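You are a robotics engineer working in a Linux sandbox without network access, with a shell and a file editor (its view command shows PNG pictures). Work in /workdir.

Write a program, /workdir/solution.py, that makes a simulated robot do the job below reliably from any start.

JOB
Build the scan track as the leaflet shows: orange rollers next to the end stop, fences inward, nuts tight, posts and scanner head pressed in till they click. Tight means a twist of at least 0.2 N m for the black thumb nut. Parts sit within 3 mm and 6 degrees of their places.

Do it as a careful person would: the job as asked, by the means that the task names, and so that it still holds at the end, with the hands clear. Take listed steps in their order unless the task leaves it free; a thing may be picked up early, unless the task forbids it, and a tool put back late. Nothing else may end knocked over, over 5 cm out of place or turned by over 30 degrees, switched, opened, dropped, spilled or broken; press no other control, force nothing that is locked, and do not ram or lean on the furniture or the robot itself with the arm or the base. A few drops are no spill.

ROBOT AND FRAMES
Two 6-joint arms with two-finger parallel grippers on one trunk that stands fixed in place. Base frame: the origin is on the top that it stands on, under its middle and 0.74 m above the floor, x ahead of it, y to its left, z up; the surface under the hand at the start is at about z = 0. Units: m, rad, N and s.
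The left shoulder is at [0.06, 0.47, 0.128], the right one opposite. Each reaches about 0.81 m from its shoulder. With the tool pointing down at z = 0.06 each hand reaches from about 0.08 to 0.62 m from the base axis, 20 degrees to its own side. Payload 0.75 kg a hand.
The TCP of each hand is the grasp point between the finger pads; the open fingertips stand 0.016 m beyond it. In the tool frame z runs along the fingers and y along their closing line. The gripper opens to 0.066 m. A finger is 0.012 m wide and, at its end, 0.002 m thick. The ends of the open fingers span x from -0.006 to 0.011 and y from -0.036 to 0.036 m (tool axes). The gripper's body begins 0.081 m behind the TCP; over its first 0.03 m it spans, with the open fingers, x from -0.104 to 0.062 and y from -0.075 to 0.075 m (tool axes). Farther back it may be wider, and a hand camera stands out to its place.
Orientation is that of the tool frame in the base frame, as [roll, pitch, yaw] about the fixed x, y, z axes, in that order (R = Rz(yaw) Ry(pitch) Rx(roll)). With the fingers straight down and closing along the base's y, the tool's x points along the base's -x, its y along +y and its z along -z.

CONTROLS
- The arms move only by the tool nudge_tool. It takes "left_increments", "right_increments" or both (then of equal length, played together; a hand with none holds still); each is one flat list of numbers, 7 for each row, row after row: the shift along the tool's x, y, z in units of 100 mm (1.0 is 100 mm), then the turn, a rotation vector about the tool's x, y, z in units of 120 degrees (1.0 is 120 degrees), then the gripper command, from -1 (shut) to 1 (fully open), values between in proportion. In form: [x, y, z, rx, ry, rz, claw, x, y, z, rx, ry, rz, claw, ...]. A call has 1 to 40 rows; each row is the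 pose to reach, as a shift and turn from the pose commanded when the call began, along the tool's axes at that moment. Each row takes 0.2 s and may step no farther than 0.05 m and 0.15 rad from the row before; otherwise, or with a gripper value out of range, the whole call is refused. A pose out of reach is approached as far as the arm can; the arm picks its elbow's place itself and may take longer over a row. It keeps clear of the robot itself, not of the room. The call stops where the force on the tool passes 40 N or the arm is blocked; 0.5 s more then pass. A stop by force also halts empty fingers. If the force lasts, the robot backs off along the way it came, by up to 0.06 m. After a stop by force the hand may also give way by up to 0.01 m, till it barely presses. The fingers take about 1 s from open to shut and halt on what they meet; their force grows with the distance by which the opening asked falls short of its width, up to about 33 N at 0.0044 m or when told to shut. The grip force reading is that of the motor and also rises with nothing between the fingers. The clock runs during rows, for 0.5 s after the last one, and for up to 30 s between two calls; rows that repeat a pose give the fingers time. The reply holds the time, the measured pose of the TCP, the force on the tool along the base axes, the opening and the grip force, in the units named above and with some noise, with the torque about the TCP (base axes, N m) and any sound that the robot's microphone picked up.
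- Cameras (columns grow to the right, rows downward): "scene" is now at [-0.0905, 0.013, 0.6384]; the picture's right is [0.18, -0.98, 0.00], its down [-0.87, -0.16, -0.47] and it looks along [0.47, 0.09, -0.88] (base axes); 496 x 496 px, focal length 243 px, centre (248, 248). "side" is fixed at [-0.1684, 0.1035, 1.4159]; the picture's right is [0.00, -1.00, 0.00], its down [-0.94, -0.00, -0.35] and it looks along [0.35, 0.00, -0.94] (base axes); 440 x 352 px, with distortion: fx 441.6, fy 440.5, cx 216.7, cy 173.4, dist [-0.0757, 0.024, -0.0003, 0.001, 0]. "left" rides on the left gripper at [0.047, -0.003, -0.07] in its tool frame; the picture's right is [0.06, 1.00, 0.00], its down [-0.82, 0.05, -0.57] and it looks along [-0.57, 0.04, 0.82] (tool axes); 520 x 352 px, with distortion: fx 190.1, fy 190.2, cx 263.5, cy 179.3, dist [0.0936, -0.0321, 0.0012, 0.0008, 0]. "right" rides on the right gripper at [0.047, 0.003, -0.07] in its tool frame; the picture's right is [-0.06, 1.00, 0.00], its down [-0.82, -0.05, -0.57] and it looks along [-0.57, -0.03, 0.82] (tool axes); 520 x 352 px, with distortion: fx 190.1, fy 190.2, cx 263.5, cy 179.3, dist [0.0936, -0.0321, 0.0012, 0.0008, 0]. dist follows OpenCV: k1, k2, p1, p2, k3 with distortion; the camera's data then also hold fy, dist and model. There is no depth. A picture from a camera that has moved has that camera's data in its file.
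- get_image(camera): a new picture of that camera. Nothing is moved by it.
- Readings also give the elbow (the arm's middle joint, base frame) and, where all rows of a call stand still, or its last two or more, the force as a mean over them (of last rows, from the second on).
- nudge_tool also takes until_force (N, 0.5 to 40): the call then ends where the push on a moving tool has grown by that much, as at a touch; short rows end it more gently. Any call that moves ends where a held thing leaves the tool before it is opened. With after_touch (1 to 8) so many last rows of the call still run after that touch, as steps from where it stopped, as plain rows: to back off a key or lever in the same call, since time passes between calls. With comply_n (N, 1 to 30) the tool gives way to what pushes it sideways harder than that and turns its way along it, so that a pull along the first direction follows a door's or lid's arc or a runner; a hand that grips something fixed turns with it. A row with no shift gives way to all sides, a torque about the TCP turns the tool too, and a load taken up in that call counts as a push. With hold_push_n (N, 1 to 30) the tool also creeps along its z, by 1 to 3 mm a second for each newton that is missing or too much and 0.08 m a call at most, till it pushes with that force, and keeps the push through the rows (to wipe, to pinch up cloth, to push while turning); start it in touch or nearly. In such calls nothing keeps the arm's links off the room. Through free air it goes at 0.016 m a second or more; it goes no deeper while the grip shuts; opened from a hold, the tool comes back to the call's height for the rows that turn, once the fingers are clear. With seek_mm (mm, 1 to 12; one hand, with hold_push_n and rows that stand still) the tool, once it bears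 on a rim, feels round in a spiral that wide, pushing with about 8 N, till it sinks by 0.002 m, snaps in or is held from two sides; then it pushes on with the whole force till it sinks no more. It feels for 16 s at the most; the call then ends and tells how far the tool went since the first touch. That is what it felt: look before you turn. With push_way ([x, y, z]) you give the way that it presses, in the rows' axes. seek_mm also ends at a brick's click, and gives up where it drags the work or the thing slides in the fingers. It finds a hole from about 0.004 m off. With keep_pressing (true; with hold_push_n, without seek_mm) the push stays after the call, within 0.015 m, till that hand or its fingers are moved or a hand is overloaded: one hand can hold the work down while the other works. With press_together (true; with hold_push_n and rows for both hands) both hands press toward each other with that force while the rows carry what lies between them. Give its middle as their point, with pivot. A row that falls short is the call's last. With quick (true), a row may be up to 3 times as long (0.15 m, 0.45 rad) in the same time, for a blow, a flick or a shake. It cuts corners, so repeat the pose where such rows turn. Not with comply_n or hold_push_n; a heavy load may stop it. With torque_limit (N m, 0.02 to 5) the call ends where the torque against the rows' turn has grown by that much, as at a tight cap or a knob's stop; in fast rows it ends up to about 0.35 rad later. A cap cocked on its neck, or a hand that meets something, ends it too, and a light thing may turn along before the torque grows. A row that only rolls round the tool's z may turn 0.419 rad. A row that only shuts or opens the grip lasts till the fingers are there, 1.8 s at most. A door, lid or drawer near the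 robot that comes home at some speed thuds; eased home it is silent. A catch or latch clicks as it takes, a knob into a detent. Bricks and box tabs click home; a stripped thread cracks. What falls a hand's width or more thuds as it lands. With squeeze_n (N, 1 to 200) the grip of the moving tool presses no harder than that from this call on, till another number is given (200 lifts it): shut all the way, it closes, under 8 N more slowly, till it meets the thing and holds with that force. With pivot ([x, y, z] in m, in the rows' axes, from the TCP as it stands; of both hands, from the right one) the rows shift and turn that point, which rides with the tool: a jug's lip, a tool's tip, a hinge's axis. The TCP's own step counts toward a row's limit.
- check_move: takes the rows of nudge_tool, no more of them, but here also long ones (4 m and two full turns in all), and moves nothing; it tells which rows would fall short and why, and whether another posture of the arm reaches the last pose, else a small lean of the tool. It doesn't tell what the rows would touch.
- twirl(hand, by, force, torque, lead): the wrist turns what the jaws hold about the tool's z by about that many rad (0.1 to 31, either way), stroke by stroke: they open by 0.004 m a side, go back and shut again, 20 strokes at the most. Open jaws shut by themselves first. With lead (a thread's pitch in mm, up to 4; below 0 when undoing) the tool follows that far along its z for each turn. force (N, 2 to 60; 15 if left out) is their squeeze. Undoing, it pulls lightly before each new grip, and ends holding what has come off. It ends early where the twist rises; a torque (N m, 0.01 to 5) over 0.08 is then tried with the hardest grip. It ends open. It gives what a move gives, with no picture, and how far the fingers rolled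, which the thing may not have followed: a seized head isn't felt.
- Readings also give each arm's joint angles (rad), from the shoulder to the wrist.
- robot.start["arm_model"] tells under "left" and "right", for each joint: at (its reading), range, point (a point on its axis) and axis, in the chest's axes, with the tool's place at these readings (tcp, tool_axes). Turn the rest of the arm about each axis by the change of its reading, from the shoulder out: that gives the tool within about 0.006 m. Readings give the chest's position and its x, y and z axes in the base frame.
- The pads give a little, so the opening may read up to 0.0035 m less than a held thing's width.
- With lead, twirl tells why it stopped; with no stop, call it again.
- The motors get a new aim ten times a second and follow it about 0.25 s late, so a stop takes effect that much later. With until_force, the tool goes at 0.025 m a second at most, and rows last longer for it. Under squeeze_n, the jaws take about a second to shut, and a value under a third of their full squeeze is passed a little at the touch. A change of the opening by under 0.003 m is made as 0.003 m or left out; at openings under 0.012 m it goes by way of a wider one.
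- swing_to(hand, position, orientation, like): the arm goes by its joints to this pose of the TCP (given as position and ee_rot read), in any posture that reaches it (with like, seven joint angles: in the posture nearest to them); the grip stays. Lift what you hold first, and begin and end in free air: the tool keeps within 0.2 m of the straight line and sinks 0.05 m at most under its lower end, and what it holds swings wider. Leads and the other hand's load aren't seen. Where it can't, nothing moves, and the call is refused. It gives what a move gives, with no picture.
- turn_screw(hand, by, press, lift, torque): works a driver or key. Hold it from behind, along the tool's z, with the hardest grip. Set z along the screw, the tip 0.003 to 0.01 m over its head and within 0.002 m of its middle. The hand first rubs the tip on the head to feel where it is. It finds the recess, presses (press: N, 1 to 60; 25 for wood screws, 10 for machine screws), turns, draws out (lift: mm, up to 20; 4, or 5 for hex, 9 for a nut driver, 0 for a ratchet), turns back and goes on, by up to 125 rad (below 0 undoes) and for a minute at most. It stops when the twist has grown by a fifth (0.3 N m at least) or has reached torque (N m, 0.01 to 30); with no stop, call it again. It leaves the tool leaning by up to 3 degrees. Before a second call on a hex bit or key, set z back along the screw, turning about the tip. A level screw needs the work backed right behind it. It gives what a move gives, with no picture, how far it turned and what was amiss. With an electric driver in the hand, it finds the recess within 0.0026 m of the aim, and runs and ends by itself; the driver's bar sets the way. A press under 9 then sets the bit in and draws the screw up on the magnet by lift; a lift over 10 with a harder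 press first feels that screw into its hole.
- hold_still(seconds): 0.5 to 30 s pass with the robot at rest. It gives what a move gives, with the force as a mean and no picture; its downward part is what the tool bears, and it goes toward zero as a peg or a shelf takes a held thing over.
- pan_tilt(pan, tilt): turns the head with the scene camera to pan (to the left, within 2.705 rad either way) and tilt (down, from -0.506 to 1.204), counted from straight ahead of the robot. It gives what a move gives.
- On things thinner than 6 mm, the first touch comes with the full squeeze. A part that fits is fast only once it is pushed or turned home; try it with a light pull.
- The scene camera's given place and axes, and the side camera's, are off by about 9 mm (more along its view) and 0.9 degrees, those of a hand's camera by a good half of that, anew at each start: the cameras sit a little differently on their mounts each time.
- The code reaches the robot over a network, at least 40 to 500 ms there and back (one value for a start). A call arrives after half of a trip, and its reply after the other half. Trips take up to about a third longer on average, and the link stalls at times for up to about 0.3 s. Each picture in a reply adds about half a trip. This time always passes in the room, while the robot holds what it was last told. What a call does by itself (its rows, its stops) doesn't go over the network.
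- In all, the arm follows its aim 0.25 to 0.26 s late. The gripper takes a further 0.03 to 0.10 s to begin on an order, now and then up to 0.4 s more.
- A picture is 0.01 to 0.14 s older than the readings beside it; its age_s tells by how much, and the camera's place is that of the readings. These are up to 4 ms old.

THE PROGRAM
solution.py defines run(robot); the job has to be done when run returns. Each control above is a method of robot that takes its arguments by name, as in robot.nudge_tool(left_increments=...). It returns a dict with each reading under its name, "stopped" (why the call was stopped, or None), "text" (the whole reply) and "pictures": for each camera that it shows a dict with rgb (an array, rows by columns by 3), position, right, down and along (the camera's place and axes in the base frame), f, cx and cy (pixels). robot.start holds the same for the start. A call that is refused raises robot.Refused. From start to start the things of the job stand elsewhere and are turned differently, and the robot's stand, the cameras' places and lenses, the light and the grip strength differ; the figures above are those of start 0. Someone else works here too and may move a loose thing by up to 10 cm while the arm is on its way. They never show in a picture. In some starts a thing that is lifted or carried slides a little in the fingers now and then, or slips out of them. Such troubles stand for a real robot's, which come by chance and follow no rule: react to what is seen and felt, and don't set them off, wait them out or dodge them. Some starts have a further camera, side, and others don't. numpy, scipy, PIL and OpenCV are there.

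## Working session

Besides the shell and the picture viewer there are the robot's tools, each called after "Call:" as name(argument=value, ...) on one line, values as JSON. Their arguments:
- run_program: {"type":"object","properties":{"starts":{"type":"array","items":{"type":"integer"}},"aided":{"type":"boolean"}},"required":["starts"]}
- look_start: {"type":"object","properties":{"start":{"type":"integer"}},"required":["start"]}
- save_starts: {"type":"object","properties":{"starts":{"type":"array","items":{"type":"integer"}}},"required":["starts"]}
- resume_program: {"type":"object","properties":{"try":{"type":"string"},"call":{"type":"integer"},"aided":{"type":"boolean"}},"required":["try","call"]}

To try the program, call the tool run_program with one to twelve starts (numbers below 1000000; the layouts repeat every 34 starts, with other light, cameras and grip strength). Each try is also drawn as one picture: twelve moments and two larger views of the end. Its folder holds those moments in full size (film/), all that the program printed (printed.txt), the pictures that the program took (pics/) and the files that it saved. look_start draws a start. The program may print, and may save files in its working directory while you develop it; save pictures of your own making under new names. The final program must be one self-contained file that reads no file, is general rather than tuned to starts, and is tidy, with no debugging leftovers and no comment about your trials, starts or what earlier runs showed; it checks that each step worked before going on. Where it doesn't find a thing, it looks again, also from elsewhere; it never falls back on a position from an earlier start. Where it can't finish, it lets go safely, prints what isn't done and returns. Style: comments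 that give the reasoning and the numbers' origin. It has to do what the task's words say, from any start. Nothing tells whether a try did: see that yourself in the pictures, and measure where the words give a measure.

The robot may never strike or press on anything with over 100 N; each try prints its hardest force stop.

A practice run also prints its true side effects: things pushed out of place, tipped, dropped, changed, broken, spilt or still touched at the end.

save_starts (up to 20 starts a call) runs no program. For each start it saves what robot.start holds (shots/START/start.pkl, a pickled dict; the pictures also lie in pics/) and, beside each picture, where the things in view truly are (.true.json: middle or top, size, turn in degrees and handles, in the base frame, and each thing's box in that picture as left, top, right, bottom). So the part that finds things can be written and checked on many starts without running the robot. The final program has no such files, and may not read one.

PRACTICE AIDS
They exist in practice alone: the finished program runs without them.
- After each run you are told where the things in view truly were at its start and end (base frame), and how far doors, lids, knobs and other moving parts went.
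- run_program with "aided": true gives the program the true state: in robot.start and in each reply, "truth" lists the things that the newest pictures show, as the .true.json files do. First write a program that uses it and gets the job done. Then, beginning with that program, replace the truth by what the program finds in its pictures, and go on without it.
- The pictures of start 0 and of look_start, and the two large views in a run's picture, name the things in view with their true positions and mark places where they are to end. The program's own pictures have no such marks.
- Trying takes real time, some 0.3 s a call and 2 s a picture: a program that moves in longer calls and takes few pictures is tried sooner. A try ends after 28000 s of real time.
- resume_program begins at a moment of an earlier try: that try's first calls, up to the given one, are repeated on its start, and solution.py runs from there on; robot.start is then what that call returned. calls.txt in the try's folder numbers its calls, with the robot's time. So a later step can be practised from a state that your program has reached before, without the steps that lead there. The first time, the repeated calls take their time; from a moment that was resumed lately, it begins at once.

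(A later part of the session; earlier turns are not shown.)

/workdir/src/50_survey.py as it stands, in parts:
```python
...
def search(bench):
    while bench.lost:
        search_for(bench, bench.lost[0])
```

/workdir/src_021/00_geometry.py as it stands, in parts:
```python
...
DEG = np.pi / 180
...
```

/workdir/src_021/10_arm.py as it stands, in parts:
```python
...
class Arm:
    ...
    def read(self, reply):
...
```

```bash
cd /workdir && for r in runs/021_* runs/018_*; do echo "== $r"; awk '/PLAN end stop/{p=1} /CHECKPOINT rail/{p=0} p' $r/dev.log | grep -E "PLAN|fit end stop|TROUBLE|misfit|RESULT|down (34|30|26)\.0" | cut -c1-175 | awk 'NR>3' | head -14; done 2>&1 | head -220
```

```text
== runs/021_start34
#221   fit end stop (570.1 -185.7 -2.5|yaw -0.8 tilt 0.2) moved [-0.1 0.0 0.1|0.2 -0.1 -0.1] sd [0.2 0.4 0.4|0.3 0.2 0.1] score 0.32 [0.54 0.32 0.43] col 1.00
#221   fit end stop (570.1 -185.2 -2.5|yaw -0.8 tilt 0.7) moved [-0.0 0.5 0.0|0.6 -0.1 -0.1] sd [0.3 0.5 0.4|0.4 0.2 0.1] score 0.34 [0.54 0.34 0.55] col 1.00
#229   fit end stop (65.0 190.1 66.7|yaw -0.2 tilt 2.1) moved [-0.4 -2.9 2.7|-2.6 -0.1 -0.4] sd [0.2 0.3 0.2|0.2 0.2 0.1] score 0.39 [0.59 0.39 0.63] col 0.96
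#229   fit end stop (65.1 189.9 66.8|yaw -0.3 tilt 2.3) moved [-0.3 -3.1 2.8|-2.7 -0.1 -0.4] sd [0.2 0.3 0.2|0.2 0.2 0.1] score 0.43 [0.59 0.43 0.63] col 0.96
#229   fit end stop (65.1 190.0 66.8|yaw -0.2 tilt 2.2) moved [-0.4 -2.9 14.8|-2.7 -0.1 -0.4] sd [0.2 0.3 0.2|0.2 0.2 0.1] score 0.44 [0.59 0.44 0.64] col 0.96
#229   fit end stop (66.0 201.8 52.1|yaw -0.6 tilt 19.2) moved [0.6 8.9 12.0|18.8 -1.1 -0.6] sd [0.4 0.2 0.4|0.2 0.4 0.2] score 0.20 [0.2  0.49 0.56] col 0.98
#235   down 34.0 [ 0.05  0.66 36.67] [ 1.   9.1 -1.7]
#236   down 30.0 [ 0.04  0.15 31.71] [-0.4  1.5  0.1]
#237   down 26.0 [-0.91  0.12 28.76] [ 0.3 -0.6 -0.2]
#246   fit end stop (63.6 194.4 7.0|yaw 0.4 tilt 0.4) moved [-0.1 -0.4 -0.6|-0.3 0.1 0.1] sd [0.4 0.4 0.3|0.3 0.3 0.2] score 0.47 [0.66 0.47 0.64] col 0.92
#246   misfit 1.8 0.7
#251   fit end stop (63.9 193.9 7.6|yaw -179.9 tilt 0.2) moved [-0.2 -0.9 1.4|0.0 0.1 0.1] sd [0.3 0.5 0.5|0.3 0.2 0.2] score 0.53 [0.66 0.53 0.62] col 0.98
#251   misfit 0.9 1.4
#251 RESULT end stop [-0.2 -0.9 1.4|0.0 0.1 0.1]
== runs/021_start36
#245   fit end stop (311.4 -213.1 71.3|yaw -98.9 tilt 1.4) moved [-1.0 0.3 1.6|0.2 0.5 -0.4] sd [0.3 0.1 0.2|0.1 0.3 0.1] score 0.62 [0.73 0.62 0.73] col 0.96
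#249   down 34.0 [ 0.    0.03 34.9 ] [ 0.9 -0.4  0.5]
#250   down 30.0 [-0.49  0.02 30.87] [1.6 0.2 0.5]
#251   down 26.0 [ 0.03  0.54 26.47] [-0.1 -0.6  0.4]
#260   fit end stop (310.3 -214.5 6.7|yaw -98.3 tilt 0.1) moved [0.1 0.2 0.0|0.2 -0.1 -0.1] sd [0.3 0.1 0.1|0.1 0.3 0.1] score 0.64 [0.77 0.64 0.73] col 0.96
#260   misfit 1.3 -0.3
#265   fit end stop (309.6 -215.0 6.5|yaw -98.3 tilt 0.1) moved [-0.3 0.3 -0.5|0.0 -0.2 -0.1] sd [0.3 0.3 0.5|0.3 0.3 0.1] score 0.61 [0.75 0.61 0.62] col 1.00
#265   misfit 0.6 -0.4
#265 RESULT end stop [-0.3 0.3 -0.5|0.0 -0.2 -0.1]
== runs/021_start41
#243   fit end stop (325.3 -159.0 70.9|yaw -92.3 tilt 4.1) moved [0.2 -4.1 -0.1|-4.4 -1.1 -0.0] sd [0.3 0.2 0.3|0.2 0.3 0.1] score 0.42 [0.64 0.42 0.67] col 0.93
#247   down 34.0 [-0.02  0.1  34.3 ] [-0.6  0.3  0.1]
#248   down 30.0 [ 0.36 -0.19 30.6 ] [-0.6  0.5  0.2]
#249   down 26.0 [ 1.04 -0.72 25.77] [-0.3 -0.7  0.7]
#258   fit end stop (327.1 -160.1 7.1|yaw -92.5 tilt 0.4) moved [0.2 0.1 0.1|0.1 -0.2 -0.1] sd [0.3 0.2 0.3|0.2 0.2 0.1] score 0.37 [0.69 0.37 0.51] col 0.93
#258   fit end stop (327.2 -160.1 7.1|yaw -92.5 tilt 0.4) moved [0.2 0.1 0.1|0.1 -0.2 -0.1] sd [0.3 0.2 0.3|0.2 0.2 0.1] score 0.37 [0.7  0.37 0.5 ] col 0.93
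#258   fit end stop (327.1 -160.1 7.1|yaw -92.5 tilt 0.4) moved [0.2 -0.1 12.1|0.1 -0.2 -0.1] sd [0.3 0.2 0.3|0.2 0.3 0.1] score 0.38 [0.7  0.38 0.51] col 0.93
#258   fit end stop (324.2 -159.7 7.8|yaw -92.3 tilt 0.8) moved [-0.0 -3.0 24.9|1.1 -0.0 0.1] sd [0.3 0.4 0.4|0.3 0.3 0.1] score 0.30 [0.58 0.3  0.49] col 0.89
#258   misfit 0.6 -0.0
#263   fit end stop (327.0 -160.2 7.2|yaw -92.3 tilt 0.4) moved [0.4 -0.2 0.2|-0.0 -0.3 0.1] sd [0.4 0.4 0.6|0.3 0.3 0.2] score 0.41 [0.6  0.41 0.5 ] col 1.00
#263   misfit 0.4 0.3
#263 RESULT end stop [0.4 -0.2 0.2|-0.0 -0.3 0.1]
== runs/021_start46
#247   fit end stop (220.5 -160.0 65.7|yaw -94.3 tilt 0.6) moved [0.4 0.2 -1.6|-0.7 -0.4 -0.2] sd [0.4 0.1 0.2|0.1 0.4 0.1] score 0.70 [0.7  0.74 0.59] col 0.97
#253   down 34.0 [-1.83  0.11 34.06] [0.7 1.2 0.7]
#254   down 30.0 [ 0.86  0.21 29.66] [-0.6  0.6 -0.7]
#255   down 26.0 [ 0.4  -0.02 26.18] [1.2 1.9 0. ]
#263   fit end stop (218.7 -161.0 7.0|yaw -93.7 tilt 0.6) moved [-0.2 0.1 -0.7|0.0 0.3 0.1] sd [0.4 0.1 0.2|0.1 0.4 0.1] score 0.70 [0.7  0.79 0.7 ] col 0.96
#263   misfit 0.8 0.0
#268   fit end stop (218.6 -161.0 6.4|yaw -93.7 tilt 0.2) moved [-0.2 -0.1 -0.8|0.2 0.1 0.5] sd [0.3 0.2 0.5|0.2 0.3 0.1] score 0.72 [0.72 0.72 0.6 ] col 1.00
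#268   misfit 0.7 -0.6
#268 RESULT end stop [-0.2 -0.1 -0.8|0.2 0.1 0.5]
== runs/021_start58
== runs/021_start6
#240   fit end stop (620.5 -272.0 -2.4|yaw 110.7 tilt 0.1) moved [0.0 -0.3 -0.6|0.1 0.0 0.0] sd [0.4 0.4 0.5|0.3 0.4 0.1] score 0.40 [0.64 0.4  0.3 ] col 1.00
#246 TROUBLE the right arm was stopped on its way: stopped in row 6 (right hand): the held thing left the tool; the commanded pose is now the measured one
#249 TROUBLE the right arm cannot reach on in a straight line
#252   fit end stop (624.0 -276.6 -0.9|yaw 107.1 tilt 0.7) moved [-5.5 -1.6 1.4|-0.4 -0.5 -3.6] sd [0.3 1.2 1.1|1.5 0.3 0.3] score 0.52 [0.52 0.6  0.52] col 0.98
#254   fit end stop (624.4 -277.6 -1.9|yaw 107.2 tilt 0.4) moved [-1.1 -0.1 -1.0|0.4 0.2 0.1] sd [0.5 0.6 1.1|0.9 0.4 0.5] score 0.53 [0.53 0.57 0.49] col 1.00
#254 PLAN end stop right cost 0.5 final True (610.3 -282.4 54.1|yaw -162.9 tilt 170.1) (314.5 -114.1 62.6|yaw 179.8 tilt 170.0)
#256   fit end stop (624.6 -277.1 -2.1|yaw 107.2 tilt 0.3) moved [0.4 -0.3 -0.2|-0.3 0.6 0.0] sd [0.5 0.5 0.6|0.4 0.5 0.1] score 0.37 [0.62 0.37 0.5 ] col 1.00
#256   fit end stop (624.6 -277.1 -2.1|yaw 107.2 tilt 0.3) moved [0.4 -0.3 -0.2|-0.3 0.6 0.0] sd [0.5 0.5 0.6|0.4 0.5 0.1] score 0.37 [0.62 0.37 0.5 ] col 1.00
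#258   fit end stop (624.4 -276.7 -2.0|yaw 107.2 tilt 0.1) moved [0.5 0.1 0.1|0.1 -0.3 -0.0] sd [0.8 0.3 0.4|0.3 0.7 0.1] score 0.39 [0.6  0.39 0.46] col 1.00
#258   fit end stop (624.4 -276.7 -2.0|yaw 107.2 tilt 0.1) moved [0.5 0.1 0.1|0.1 -0.3 -0.0] sd [0.8 0.3 0.4|0.3 0.7 0.1] score 0.39 [0.6  0.39 0.46] col 1.00
#266   fit end stop (334.1 -113.6 71.2|yaw -90.2 tilt 1.1) moved [0.2 2.3 2.2|0.3 0.3 -0.1] sd [0.5 0.3 0.2|0.2 0.5 0.1] score 0.23 [0.6  0.23 0.58] col 0.74
#266   fit end stop (333.6 -113.7 71.4|yaw -90.2 tilt 0.9) moved [0.2 1.7 2.4|-0.0 0.2 -0.2] sd [0.6 0.2 0.2|0.2 0.5 0.1] score 0.31 [0.57 0.31 0.52] col 0.74
#266   fit end stop (345.4 -112.9 66.6|yaw -88.5 tilt 9.5) moved [-0.7 13.6 9.5|9.0 1.7 1.4] sd [0.6 0.2 0.3|0.2 0.6 0.1] score 0.33 [0.35 0.33 0.57] col 0.78
#266   fit end stop (358.7 -111.7 59.1|yaw -91.1 tilt 21.2) moved [-1.9 26.8 14.0|20.9 1.3 -1.3] sd [1.0 0.4 0.5|0.6 1.0 0.2] score 0.17 [0.17 0.45 0.56] col 0.79
== runs/021_start61
#238   fit end stop (586.2 -443.7 -0.1|yaw -16.5 tilt 0.2) moved [0.2 -0.0 -0.0|0.2 -0.0 0.0] sd [0.4 0.2 0.4|0.2 0.3 0.1] score 0.54 [0.62 0.54 0.57] col 1.00
#246   fit end stop (358.4 -213.5 69.9|yaw -89.7 tilt 0.3) moved [-0.4 -1.0 2.1|-0.4 -0.1 0.1] sd [0.4 0.2 0.2|0.2 0.4 0.1] score 0.60 [0.67 0.6  0.67] col 0.96
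#250   down 34.0 [-0.09  0.99 34.08] [ 0.9 -0.1 -0.5]
#251   down 30.0 [ 0.26  0.1  30.77] [-0.2  0.9 -0.2]
#252   down 26.0 [ 0.39  0.32 26.47] [-0.1  0.8 -0.4]
#260   fit end stop (359.4 -213.9 7.5|yaw -89.6 tilt 0.1) moved [-0.0 -0.0 -0.0|-0.0 -0.0 -0.0] sd [0.4 0.2 0.2|0.2 0.3 0.1] score 0.60 [0.68 0.6  0.55] col 0.96
#260   misfit 0.8 0.0
#265   fit end stop (359.2 -213.7 7.1|yaw -89.5 tilt 0.1) moved [-0.5 0.2 -0.5|-0.1 -0.1 0.0] sd [0.3 0.3 0.5|0.3 0.3 0.1] score 0.57 [0.71 0.57 0.55] col 1.00
#265   misfit 0.6 -0.5
#265 RESULT end stop [-0.5 0.2 -0.5|-0.1 -0.1 0.0]
== runs/021_start66
#342   fit end stop (683.0 -406.8 -0.2|yaw -29.5 tilt 0.1) moved [-0.2 0.0 0.1|0.0 -0.0 0.0] sd [0.2 0.3 0.4|0.2 0.2 0.1] score 0.35 [0.48 0.35 0.54] col 0.99
#342   fit end stop (683.1 -406.7 -0.3|yaw -29.5 tilt 0.1) moved [-0.2 0.2 0.0|0.2 0.0 0.1] sd [0.2 0.4 0.4|0.3 0.2 0.1] score 0.35 [0.49 0.35 0.54] col 0.99
#350   fit end stop (350.8 -228.7 67.7|yaw -88.9 tilt 2.8) moved [-2.1 -0.8 0.7|0.3 2.1 0.9] sd [0.2 0.2 0.3|0.2 0.2 0.1] score 0.54 [0.54 0.54 0.71] col 0.92
#354   down 34.0 [-0.31  1.54 35.62] [ 0.4 -0.2 -0.2]
#355   down 30.0 [ 1.35 -0.01 32.27] [ 0.3  0.6 -0.6]
#356   down 26.0 [-0.16  0.92 28.04] [ 1.1 -0.3 -0.1]
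#365   fit end stop (353.6 -232.4 7.0|yaw -90.8 tilt 0.7) moved [1.1 -0.4 -0.6|-0.7 -1.0 -0.4] sd [0.3 0.4 0.3|0.3 0.3 0.1] score 0.61 [0.63 0.61 0.7 ] col 0.94
#365   misfit 1.7 0.3
#370   fit end stop (352.7 -232.1 8.7|yaw -91.1 tilt 0.6) moved [0.0 0.6 1.6|-0.4 -0.4 -0.6] sd [0.2 0.5 0.7|0.3 0.2 0.1] score 0.40 [0.63 0.4  0.37] col 0.98
#370   fit end stop (351.1 -232.1 9.7|yaw -91.2 tilt 1.8) moved [0.1 -1.0 2.6|-1.7 -0.6 -0.7] sd [0.2 0.7 0.6|0.4 0.2 0.1] score 0.55 [0.66 0.55 0.55] col 0.98
#370   misfit 1.2 4.5
#370 RESULT end stop [0.1 -1.0 2.6|-1.7 -0.6 -0.7]
== runs/021_start67
#239 TROUBLE a end stop is not where it was
#241   fit end stop (597.3 -257.4 -0.4|yaw -170.1 tilt 3.6) moved [-2.6 -9.5 0.3|3.4 -1.1 -18.3] sd [0.3 2.5 1.6|3.0 0.4 0.3] score 0.48 [0.6  0.48 0.38] col 1.00
#243   fit end stop (597.5 -254.5 -0.7|yaw -170.3 tilt 1.7) moved [-0.7 -2.9 -0.1|-1.8 0.3 -0.2] sd [0.4 1.3 1.6|1.4 0.4 0.4] score 0.38 [0.5  0.38 0.46] col 0.99
#243 PLAN end stop right cost 2.2 final True (594.2 -238.2 54.8|yaw 99.7 tilt 170.1) (307.9 -65.4 63.0|yaw -176.2 tilt 179.8)
#245   fit end stop (598.0 -254.3 0.1|yaw -170.1 tilt 0.1) moved [-0.5 -0.1 0.8|-1.6 0.2 0.2] sd [0.2 0.7 0.7|0.7 0.2 0.1] score 0.54 [0.54 0.6  0.6 ] col 1.00
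#247   fit end stop (601.6 -254.3 -0.3|yaw -170.4 tilt 3.3) moved [-3.6 0.6 -0.4|0.7 3.3 -0.3] sd [0.1 0.5 0.4|0.5 0.2 0.1] score 0.52 [0.52 0.63 0.6 ] col 1.00
#256   fit end stop (325.5 -62.6 60.7|yaw -86.7 tilt 0.7) moved [-0.2 2.4 2.1|-0.3 -0.1 -0.3] sd [1.0 0.2 0.2|0.2 0.9 0.1] score 0.25 [0.67 0.25 0.61] col 0.97
#256   fit end stop (326.1 -62.6 60.6|yaw -86.7 tilt 1.0) moved [-0.2 2.9 2.1|-0.6 -0.2 -0.4] sd [1.0 0.2 0.2|0.2 0.9 0.1] score 0.21 [0.65 0.21 0.63] col 0.97
#256   fit end stop (325.8 -62.3 59.9|yaw -87.0 tilt 0.6) moved [-0.5 2.6 13.4|0.9 -0.0 -0.6] sd [2.0 0.3 0.3|0.3 1.8 0.1] score 0.52 [0.52 0.63 0.59] col 0.97
#256   fit end stop (326.6 -62.8 59.1|yaw -86.2 tilt 1.5) moved [0.1 3.3 24.6|1.8 -0.1 0.1] sd [2.0 0.3 0.2|0.3 1.9 0.1] score 0.54 [0.54 0.61 0.6 ] col 0.96
#260   down 34.0 [ 0.25  0.81 37.02] [ 0.8 -0.2 -1. ]
#261   down 30.0 [ 0.58  0.48 33.76] [ 0.6 -0.8  5.4]
#262   down 26.0 [ 2.4   0.71 31.62] [2.4 0.7 4.5]
#267   fit end stop (322.5 -64.1 51.6|yaw -87.4 tilt 3.6) moved [-0.3 -3.0 -4.0|-3.9 0.2 -1.0] sd [0.8 0.4 0.4|0.4 0.7 0.2] score 0.18 [0.18 0.33 0.58] col 0.95
== runs/021_start69
#250   fit end stop (161.3 -78.3 27.7|yaw 59.4 tilt 5.8) moved [2.7 -5.9 -0.3|-4.0 -2.5 -0.6] sd [0.3 0.2 0.2|0.2 0.2 0.3] score 0.42 [0.64 0.42 0.47] col 0.82
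#261   fit end stop (149.2 -75.5 -0.9|yaw 60.0 tilt 0.1) moved [-0.8 0.5 -0.9|-0.0 -0.1 -0.0] sd [0.2 0.5 0.5|0.3 0.2 0.2] score 0.51 [0.69 0.51 0.49] col 1.00
#261 PLAN end stop left cost 0.0 final True (136.1 -68.0 55.0|yaw 150.0 tilt 179.9) (391.6 211.7 63.5|yaw 80.8 tilt 179.9)
#264   fit end stop (149.8 -75.7 -0.3|yaw 60.0 tilt 0.1) moved [0.1 -0.6 0.6|-0.0 -0.0 0.1] sd [0.3 0.2 0.4|0.2 0.3 0.1] score 0.69 [0.69 0.72 0.6 ] col 1.00
#266   fit end stop (149.8 -75.6 -0.2|yaw 60.0 tilt 0.1) moved [0.1 0.0 0.1|0.1 0.0 -0.1] sd [0.3 0.3 0.3|0.3 0.3 0.1] score 0.67 [0.67 0.69 0.67] col 1.00
#273   fit end stop (389.4 193.9 71.3|yaw 170.6 tilt 1.1) moved [-0.3 -1.3 0.9|-0.0 0.3 -0.1] sd [0.3 0.2 0.2|0.2 0.3 0.1] score 0.55 [0.72 0.55 0.71] col 0.98
#279   down 34.0 [-1.17 -0.19 34.27] [ 0.5 -0.4 -0.9]
#280   down 30.0 [-0.28  0.01 29.86] [ 0.4 -0.2 -0.4]
#281   down 26.0 [-0.18  0.61 26.16] [ 0.6 -0.9  0.2]
#289   fit end stop (388.6 197.0 7.3|yaw 170.7 tilt 0.2) moved [0.0 -0.0 0.1|0.0 0.0 -0.1] sd [0.5 0.2 0.2|0.2 0.5 0.1] score 0.59 [0.75 0.59 0.69] col 0.98
#289   misfit 0.8 0.2
#294   fit end stop (388.4 197.3 7.2|yaw -9.2 tilt 0.1) moved [-0.6 0.4 -0.0|-0.1 -0.0 -0.0] sd [0.1 0.3 0.5|0.3 0.1 0.1] score 0.59 [0.7  0.59 0.6 ] col 1.00
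#294   misfit 0.7 0.1
#294 RESULT end stop [-0.6 0.4 -0.0|-0.1 -0.0 -0.0]
== runs/021_start84
#241   fit end stop (360.1 -9.7 64.7|yaw -89.2 tilt 3.2) moved [1.0 -2.1 -2.6|-3.4 -0.7 -0.2] sd [0.3 0.2 0.2|0.2 0.3 0.1] score 0.50 [0.66 0.5  0.64] col 0.98
#246   down 34.0 [ 1.61 -0.36 35.63] [ 3.5  6.1 -1.8]
#247   down 30.0 [ 1.81 -0.51 31.37] [ 3.6  5.8 -1.5]
#248   down 26.0 [ 0.67  0.39 27.18] [ 0.8  0.5 -0.5]
#257   fit end stop (362.9 -11.3 6.8|yaw -89.3 tilt 0.4) moved [0.3 0.4 0.2|0.3 -0.3 -0.0] sd [0.3 0.3 0.2|0.2 0.3 0.1] score 0.37 [0.67 0.37 0.64] col 0.98
#257   fit end stop (362.9 -11.4 6.8|yaw -89.3 tilt 0.4) moved [0.3 0.4 0.1|0.3 -0.3 -0.0] sd [0.3 0.3 0.2|0.2 0.3 0.1] score 0.38 [0.67 0.38 0.63] col 0.98
#257   fit end stop (362.4 -12.0 5.7|yaw -89.5 tilt 2.8) moved [0.9 -0.1 11.1|2.6 -0.9 -0.3] sd [0.4 0.4 0.3|0.3 0.4 0.1] score 0.25 [0.56 0.25 0.61] col 0.97
#257   fit end stop (362.5 -12.0 5.7|yaw -89.5 tilt 2.8) moved [0.9 0.0 23.1|2.6 -1.0 -0.3] sd [0.4 0.4 0.3|0.3 0.3 0.1] score 0.25 [0.56 0.25 0.61] col 0.97
#257   misfit 0.4 0.6
#262   fit end stop (362.8 -10.7 7.0|yaw -89.2 tilt 0.2) moved [-0.6 0.4 -0.3|0.0 0.0 0.1] sd [0.4 0.4 0.6|0.3 0.3 0.1] score 0.44 [0.69 0.44 0.52] col 1.00
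#262   misfit 0.8 -0.3
#262 RESULT end stop [-0.6 0.4 -0.3|0.0 0.0 0.1]
== runs/021_start99
#238   fit end stop (358.9 -108.4 59.0|yaw -90.6 tilt 2.7) moved [-1.7 0.6 0.6|-1.0 2.9 -1.4] sd [0.2 0.2 0.2|0.2 0.2 0.1] score 0.54 [0.57 0.54 0.55] col 0.96
#244   down 34.0 [-0.93  0.55 37.03] [0.4 0.1 0.8]
#245   down 30.0 [ 0.38  1.45 35.18] [1.1 1.3 4.3]
#246   down 26.0 [ 2.14  2.   33.04] [1.9 1.7 5.7]
#249   fit end stop (353.7 -108.3 51.1|yaw -89.9 tilt 7.6) moved [-0.6 -5.5 -2.2|-7.8 -0.4 -0.3] sd [1.0 0.3 0.2|0.2 0.9 0.1] score 0.21 [0.42 0.21 0.51] col 0.95
#249   fit end stop (352.4 -111.2 50.6|yaw -89.6 tilt 8.9) moved [2.3 -6.8 -2.6|-8.8 -2.9 -0.2] sd [0.5 0.2 0.2|0.1 0.5 0.1] score 0.45 [0.58 0.45 0.58] col 0.96
#249   fit end stop (358.1 -106.6 44.8|yaw -88.1 tilt 3.0) moved [-2.3 -1.1 3.5|-0.8 2.5 1.5] sd [0.4 0.2 0.3|0.2 0.4 0.1] score 0.34 [0.34 0.37 0.6 ] col 0.99
#249   fit end stop (354.8 -109.4 48.0|yaw -89.5 tilt 3.5) moved [0.3 -4.3 18.7|-3.7 -1.2 0.1] sd [0.6 0.4 0.3|0.3 0.6 0.1] score 0.19 [0.35 0.19 0.56] col 0.97
#255   down 34.0 [ 0.75 -1.49 34.16] [1.2 0.  0. ]
#256   down 30.0 [-0.27  0.36 30.48] [ 1.6 -0.5 -0.1]
#257   down 26.0 [ 0.17 -0.43 26.52] [-0.4 -0.5 -0.3]
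#265   fit end stop (357.1 -111.7 6.9|yaw -89.4 tilt 0.1) moved [0.3 -0.2 0.1|-0.2 -0.3 0.1] sd [0.4 0.2 0.2|0.2 0.4 0.1] score 0.38 [0.59 0.38 0.61] col 0.96
#265   fit end stop (357.1 -111.8 6.9|yaw -89.4 tilt 0.2) moved [0.4 -0.2 0.1|-0.2 -0.4 0.1] sd [0.5 0.2 0.2|0.2 0.4 0.1] score 0.38 [0.59 0.38 0.6 ] col 0.96
#265   fit end stop (355.4 -111.0 6.3|yaw -89.8 tilt 1.7) moved [-0.5 -1.8 11.5|1.6 0.2 -0.3] sd [2.0 0.3 0.2|0.2 1.9 0.1] score 0.29 [0.48 0.29 0.63] col 0.95
== runs/018_start12
#242   fit end stop (218.1 -156.7 70.5|yaw -95.0 tilt 0.6) moved [1.9 -0.0 0.6|0.2 -1.3 -0.4] sd [0.2 0.2 0.2|0.2 0.2 0.1] score 0.58 [0.69 0.58 0.57] col 0.97
#248   down 34.0 [-1.33 -0.98 33.69] [ 0.   0.9 -1.4]
#249   down 30.0 [-1.27 -0.99 29.58] [0.1 0.6 0.2]
#250   down 26.0 [-1.33 -1.3  26.58] [ 0.3  0.1 -0.3]
#258   fit end stop (217.9 -158.2 7.2|yaw -94.0 tilt 0.2) moved [-0.2 -0.0 -0.1|-0.0 0.2 -0.1] sd [0.2 0.2 0.2|0.2 0.2 0.1] score 0.61 [0.72 0.61 0.63] col 0.97
#258   misfit 0.5 0.2
#263   fit end stop (217.7 -157.2 6.5|yaw -94.1 tilt 0.2) moved [-0.6 0.0 -0.8|0.1 -0.2 -0.1] sd [0.3 0.3 0.6|0.3 0.3 0.1] score 0.58 [0.72 0.58 0.55] col 1.00
#263   misfit 0.9 -0.7
#263 RESULT end stop [-0.6 0.0 -0.8|0.1 -0.2 -0.1]
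== runs/018_start14
#244   fit end stop (344.7 -208.7 73.9|yaw -91.9 tilt 0.9) moved [0.8 1.0 1.9|0.2 -0.5 -0.0] sd [0.4 0.2 0.2|0.2 0.4 0.1] score 0.52 [0.66 0.52 0.51] col 0.96
#248   down 34.0 [ 0.91  0.16 33.91] [ 1.  -0.3  0.6]
#249   down 30.0 [ 0.81  0.25 30.5 ] [ 0.2  0.  -0.2]
#250   down 26.0 [ 1.11  0.39 25.68] [ 0.  -0.5 -0.9]
#258   fit end stop (341.7 -208.6 6.7|yaw -91.8 tilt 0.2) moved [0.0 0.0 -0.0|0.0 -0.0 -0.0] sd [0.4 0.1 0.2|0.2 0.4 0.1] score 0.59 [0.65 0.59 0.68] col 0.96
#258   misfit 0.3 -0.1
#263   fit end stop (341.9 -208.8 6.8|yaw -91.8 tilt 0.0) moved [0.1 0.6 -0.4|0.1 -0.0 0.0] sd [0.3 0.3 0.5|0.3 0.3 0.1] score 0.50 [0.68 0.5  0.63] col 1.00
#263   misfit 0.6 -0.3
#263 RESULT end stop [0.1 0.6 -0.4|0.1 -0.0 0.0]
== runs/018_start24
#222   fit end stop (629.1 -150.5 -0.0|yaw 61.0 tilt 0.1) moved [0.1 0.2 0.1|0.0 0.0 0.0] sd [0.2 0.3 0.4|0.3 0.2 0.1] score 0.37 [0.54 0.37 0.61] col 0.99
#232   fit end stop (340.3 -11.9 70.9|yaw -91.7 tilt 0.9) moved [-0.5 0.8 5.9|-0.6 -0.5 0.9] sd [0.2 0.3 0.3|0.3 0.2 0.1] score 0.34 [0.65 0.34 0.65] col 0.74
#232   fit end stop (340.1 -11.9 71.2|yaw -91.7 tilt 1.3) moved [-0.5 0.6 6.3|-1.0 -0.5 0.9] sd [0.2 0.3 0.2|0.2 0.2 0.1] score 0.34 [0.65 0.34 0.66] col 0.75
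#238   down 34.0 [-0.63  0.84 36.84] [0.7 1.7 0.3]
#239   down 30.0 [-0.34  0.74 33.62] [ 0.4  1.4 -0.3]
#240   down 26.0 [ 1.02  0.31 30.76] [-1.1 -0.3  0. ]
#250   fit end stop (341.3 -16.0 6.8|yaw -92.9 tilt 0.4) moved [0.2 -0.3 0.1|-0.4 -0.2 -0.2] sd [0.4 0.4 0.3|0.3 0.4 0.1] score 0.43 [0.65 0.43 0.57] col 0.77
#250   misfit 0.7 -0.3
#255   fit end stop (341.1 -15.9 7.4|yaw -92.8 tilt 0.4) moved [-0.7 0.1 0.1|-0.2 0.2 -0.1] sd [0.3 0.5 0.5|0.3 0.3 0.1] score 0.41 [0.66 0.41 0.54] col 0.98
#255   misfit 0.7 0.4
#255 RESULT end stop [-0.7 0.1 0.1|-0.2 0.2 -0.1]
== runs/018_start27
#249   fit end stop (363.9 -213.5 67.5|yaw -89.3 tilt 2.0) moved [-0.6 1.3 0.1|1.3 0.2 0.3] sd [0.4 0.4 0.3|0.4 0.4 0.1] score 0.51 [0.64 0.51 0.41] col 0.97
#254   down 34.0 [ 0.76 -0.07 35.53] [-0.3 -0.3 -0.7]
#255   down 30.0 [ 0.57 -0.5  30.31] [1.  1.5 0. ]
#256   down 26.0 [ 1.11 -0.34 28.01] [-0.2  1.7  0.7]
#266   fit end stop (361.9 -214.8 7.6|yaw -89.6 tilt 0.9) moved [0.7 -0.9 2.3|-0.4 -0.8 -0.4] sd [0.4 0.3 0.3|0.3 0.3 0.1] score 0.56 [0.66 0.56 0.53] col 0.97
#266   misfit 1.6 0.3
#271   fit end stop (361.5 -214.7 7.4|yaw -89.5 tilt 0.2) moved [-0.0 0.9 0.3|-0.0 -0.1 -0.0] sd [0.4 0.2 0.6|0.3 0.3 0.1] score 0.57 [0.57 0.57 0.54] col 1.00
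#271   misfit 1.0 0.4
#271 RESULT end stop [-0.0 0.9 0.3|-0.0 -0.1 -0.0]
== runs/018_start30
#230   fit end stop (333.3 -120.4 72.1|yaw -91.8 tilt 1.2) moved [-0.7 1.8 3.6|0.9 -0.4 0.0] sd [0.3 0.2 0.2|0.2 0.2 0.1] score 0.30 [0.63 0.3  0.62] col 0.83
#230   fit end stop (333.3 -120.4 72.1|yaw -91.8 tilt 1.1) moved [-0.6 1.7 3.6|0.9 -0.5 0.0] sd [0.3 0.2 0.2|0.2 0.2 0.1] score 0.31 [0.63 0.31 0.64] col 0.83
#234   down 34.0 [ 0.31  0.7  34.27] [0.5 0.6 0.6]
#235   down 30.0 [ 0.3   0.83 30.76] [-0.1 -0.7 -1. ]
#236   down 26.0 [-0.    0.46 27.06] [ 0.5  0.7 -0.7]
#244   fit end stop (332.3 -121.1 7.1|yaw -92.2 tilt 0.1) moved [0.3 -0.6 -0.5|-0.5 -0.1 -0.2] sd [0.3 0.2 0.2|0.2 0.2 0.1] score 0.37 [0.67 0.37 0.67] col 0.87
#244   fit end stop (332.3 -121.1 7.1|yaw -92.2 tilt 0.1) moved [0.4 -0.6 -0.5|-0.5 -0.2 -0.2] sd [0.3 0.2 0.2|0.2 0.2 0.1] score 0.35 [0.67 0.35 0.67] col 0.87
#244   misfit 0.8 0.1
#249   fit end stop (331.9 -121.9 7.1|yaw -92.1 tilt 0.2) moved [0.6 0.5 -0.2|0.0 -0.2 -0.1] sd [0.3 0.4 0.5|0.3 0.3 0.1] score 0.39 [0.68 0.39 0.5 ] col 1.00
#249   fit end stop (331.9 -122.3 7.1|yaw -92.1 tilt 0.6) moved [1.0 0.6 -0.2|0.1 -0.5 -0.1] sd [0.7 0.5 0.6|0.5 0.6 0.1] score 0.43 [0.68 0.43 0.52] col 1.00
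#249   misfit 0.8 -0.1
#249 RESULT end stop [0.6 0.5 -0.2|0.0 -0.2 -0.1]
== runs/018_start32
#250   fit end stop (681.8 -407.2 -0.5|yaw 150.3 tilt 0.1) moved [0.1 0.1 0.0|-0.0 -0.0 -0.0] sd [0.1 0.3 0.4|0.2 0.1 0.1] score 0.39 [0.52 0.39 0.57] col 0.99
#250   fit end stop (681.9 -407.2 -0.5|yaw 150.3 tilt 0.1) moved [0.1 0.1 -0.0|-0.1 -0.1 -0.0] sd [0.1 0.3 0.4|0.3 0.2 0.1] score 0.39 [0.52 0.39 0.58] col 0.99
#259   fit end stop (349.3 -229.4 66.5|yaw -90.3 tilt 2.7) moved [-2.1 -2.9 -1.8|-1.5 1.7 0.2] sd [0.2 0.2 0.2|0.2 0.2 0.1] score 0.55 [0.66 0.55 0.5 ] col 0.93
#263   down 34.0 [ 0.19  0.3  33.8 ] [0.  1.4 0.5]
#264   down 30.0 [ 0.57  0.12 29.65] [ 0.1  0.6 -0.7]
#265   down 26.0 [-0.02  0.37 26.15] [1.  0.  0.3]
#274   fit end stop (351.9 -231.9 6.9|yaw -90.7 tilt 0.3) moved [0.7 -0.1 -0.4|-0.2 -0.7 -0.1] sd [0.3 0.3 0.2|0.3 0.3 0.1] score 0.69 [0.72 0.69 0.74] col 0.93
#274   misfit 1.1 -0.2
#279   fit end stop (351.9 -231.9 7.2|yaw -90.7 tilt 0.2) moved [-0.4 0.6 -0.4|-0.1 -0.1 -0.1] sd [0.3 0.4 0.5|0.3 0.3 0.1] score 0.38 [0.68 0.38 0.56] col 0.99
#279   fit end stop (351.1 -230.9 7.8|yaw -90.7 tilt 1.1) moved [-1.4 -0.1 0.1|-0.8 0.8 -0.0] sd [0.2 0.6 0.6|0.5 0.2 0.1] score 0.47 [0.67 0.47 0.56] col 0.98
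#279   misfit 0.9 -0.3
#279 RESULT end stop [-0.4 0.6 -0.4|-0.1 -0.1 -0.1]
== runs/018_start33
#233   fit end stop (325.9 -63.8 56.0|yaw -86.5 tilt 2.8) moved [1.1 1.9 -1.6|-0.2 -2.3 0.3] sd [0.3 0.2 0.3|0.2 0.2 0.1] score 0.54 [0.72 0.54 0.65] col 0.97
#239   down 34.0 [ 1.28  1.12 36.83] [0.4 0.  1.2]
#240   down 30.0 [ 1.32  1.26 35.69] [-1.1 -1.   6.2]
#241   down 26.0 [-0.74  0.25 31.23] [-4.  -3.   6.9]
#246   fit end stop (326.4 -62.9 29.4|yaw -86.1 tilt 10.9) moved [0.0 8.8 6.0|11.1 0.3 -0.5] sd [0.4 0.3 0.3|0.3 0.3 0.1] score 0.46 [0.71 0.46 0.7 ] col 0.96
```

```bash
cd /workdir && cat > dev/t_stop.py <<'E'
from h import *
import re
for run in sorted(glob.glob('/workdir/runs/021_*')+glob.glob('/workdir/runs/018_*')+glob.glob('/workdir/runs/017_*')+glob.glob('/workdir/runs/02[2-9]_*')):
    L=open(run+'/dev.log').read().splitlines(); last=None
    for i,l in enumerate(L):
        m=re.match(r'#\d+   fit end stop \((\S+) (\S+) ',l)
        if m: last=np.array(m.groups(),float)
        m=re.match(r'#\d+ PLAN end stop (\w+) cost (\S+) final (\w+) \((\S+) (\S+) \S+\|yaw (\S+) tilt (\S+)\) \(.*tilt (\S+)\)',l)
        if m and m[3]=='True':
            j=next((k for k in range(i+1,len(L)) if re.search('PLAN|CHECKPOINT|TROUBLE',L[k])),len(L))
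            seg=L[i+1:j]; up=next((k for k,s in enumerate(seg) if 'lifted' in s),None)
            if up is None: continue
            pos=[re.match(r'#\d+   fit end stop \((\S+) (\S+) ',s) for s in seg[:up]]; pos=[np.array(p.groups(),float) for p in pos if p][0]
            yaw=float(m[6])*DEG; off=(np.array([m[4],m[5]],float)-pos)@[np.cos(yaw),np.sin(yaw)]
            f=next((re.search(r'moved (\[.*?\]).*score \S+ (\[.*?\])',s) for s in seg[up:] if 'fit end stop' in s),None)
            print(os.path.basename(run),'off %3.0f'%off,'tilt',m[7],m[8],f and f.groups(),'tries',sum('down 47' in s for s in seg))
E
python3 dev/t_stop.py
```

```text
017_start1 off  18 tilt 179.3 179.8 ('[0.2 0.8 0.3|0.0 -0.9 -0.1]', '[0.72 0.57 0.67]') tries 0
017_start10 off  36 tilt 175.2 175.2 ('[-0.5 -2.2 1.4|-0.4 0.4 -0.2]', '[0.64 0.31 0.6 ]') tries 0
017_start26 off  36 tilt 160.0 160.1 ('[-0.9 1.6 3.7|2.4 0.5 -0.0]', '[0.49 0.29 0.49]') tries 0
017_start3 off  16 tilt 179.9 179.8 ('[-0.1 -2.3 1.7|-1.3 -0.1 -0.7]', '[0.71 0.23 0.6 ]') tries 0
017_start31 off  17 tilt 169.9 179.8 ('[0.4 -0.1 2.0|-0.5 0.1 -0.2]', '[0.64 0.61 0.57]') tries 0
017_start50 off  12 tilt 179.8 179.8 ('[0.0 -1.9 2.7|-2.0 -0.6 1.0]', '[0.59 0.6  0.49]') tries 0
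017_start53 off  15 tilt 180.0 179.8 ('[0.4 2.0 -0.4|1.3 -0.4 -0.5]', '[0.46 0.34 0.5 ]') tries 0
017_start9 off  12 tilt 179.9 179.8 ('[-0.4 2.0 -1.2|1.5 -0.2 0.1]', '[0.63 0.62 0.51]') tries 0
018_start12 off  16 tilt 179.9 179.8 ('[1.9 -0.0 0.6|0.2 -1.3 -0.4]', '[0.69 0.58 0.57]') tries 0
018_start14 off  15 tilt 180.0 179.9 ('[0.8 1.0 1.9|0.2 -0.5 -0.0]', '[0.66 0.52 0.51]') tries 0
018_start24 off  34 tilt 161.0 165.1 ('[-0.5 0.8 5.9|-0.6 -0.5 0.9]', '[0.65 0.34 0.65]') tries 0
018_start27 off  17 tilt 179.7 179.9 ('[-0.6 1.3 0.1|1.3 0.2 0.3]', '[0.64 0.51 0.41]') tries 0
018_start30 off  15 tilt 170.2 170.0 ('[-0.7 1.8 3.6|0.9 -0.4 0.0]', '[0.63 0.3  0.62]') tries 0
018_start32 off  36 tilt 165.8 170.0 ('[-2.1 -2.9 -1.8|-1.5 1.7 0.2]', '[0.66 0.55 0.5 ]') tries 0
018_start33 off  17 tilt 170.0 179.8 ('[1.1 1.9 -1.6|-0.2 -2.3 0.3]', '[0.72 0.54 0.65]') tries 0
018_start35 off  17 tilt 179.6 179.7 ('[-0.8 3.2 1.3|1.7 -0.3 -0.5]', '[0.52 0.46 0.6 ]') tries 0
018_start4 off  14 tilt 179.9 179.9 ('[-0.1 -0.1 1.8|-0.1 -0.1 -0.3]', '[0.63 0.55 0.71]') tries 0
018_start65 off  15 tilt 165.1 164.9 ('[-0.3 -1.1 7.0|-0.1 0.2 -0.2]', '[0.63 0.44 0.61]') tries 0
018_start7 off  16 tilt 179.9 179.9 ('[-0.0 1.4 1.0|-0.1 -0.0 -0.7]', '[0.68 0.51 0.65]') tries 0
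018_start87 off  15 tilt 179.8 179.9 ('[0.0 0.9 -0.7|0.9 -0.1 0.2]', '[0.5  0.58 0.68]') tries 0
021_start34 off  35 tilt 160.1 159.9 ('[-0.4 -2.9 2.7|-2.6 -0.1 -0.4]', '[0.59 0.39 0.63]') tries 1
021_start36 off  10 tilt 175.2 175.0 ('[-1.0 0.3 1.6|0.2 0.5 -0.4]', '[0.73 0.62 0.73]') tries 1
021_start41 off  18 tilt 179.9 180.0 ('[0.2 -4.1 -0.1|-4.4 -1.1 -0.0]', '[0.64 0.42 0.67]') tries 1
021_start46 off  14 tilt 180.0 179.9 ('[0.4 0.2 -1.6|-0.7 -0.4 -0.2]', '[0.7  0.74 0.59]') tries 1
021_start6 off  13 tilt 169.9 170.0 None tries 0
021_start6 off  15 tilt 170.1 170.0 ('[0.2 2.3 2.2|0.3 0.3 -0.1]', '[0.6  0.23 0.58]') tries 1
021_start61 off  14 tilt 179.8 179.9 ('[-0.4 -1.0 2.1|-0.4 -0.1 0.1]', '[0.67 0.6  0.67]') tries 1
021_start66 off  35 tilt 165.9 170.0 ('[-2.1 -0.8 0.7|0.3 2.1 0.9]', '[0.54 0.54 0.71]') tries 1
021_start67 off  17 tilt 170.1 179.8 ('[-0.2 2.4 2.1|-0.3 -0.1 -0.3]', '[0.67 0.25 0.61]') tries 3
021_start67 off  14 tilt 180.0 179.8 ('[-0.1 2.5 0.2|-0.7 0.0 -0.0]', '[0.73 0.3  0.69]') tries 2
021_start69 off  16 tilt 179.9 179.9 ('[-0.3 -1.3 0.9|-0.0 0.3 -0.1]', '[0.72 0.55 0.71]') tries 1
021_start84 off  17 tilt 175.0 175.1 ('[1.0 -2.1 -2.6|-3.4 -0.7 -0.2]', '[0.66 0.5  0.64]') tries 1
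021_start99 off  15 tilt 170.1 179.9 ('[-1.7 0.6 0.6|-1.0 2.9 -1.4]', '[0.57 0.54 0.55]') tries 2
```

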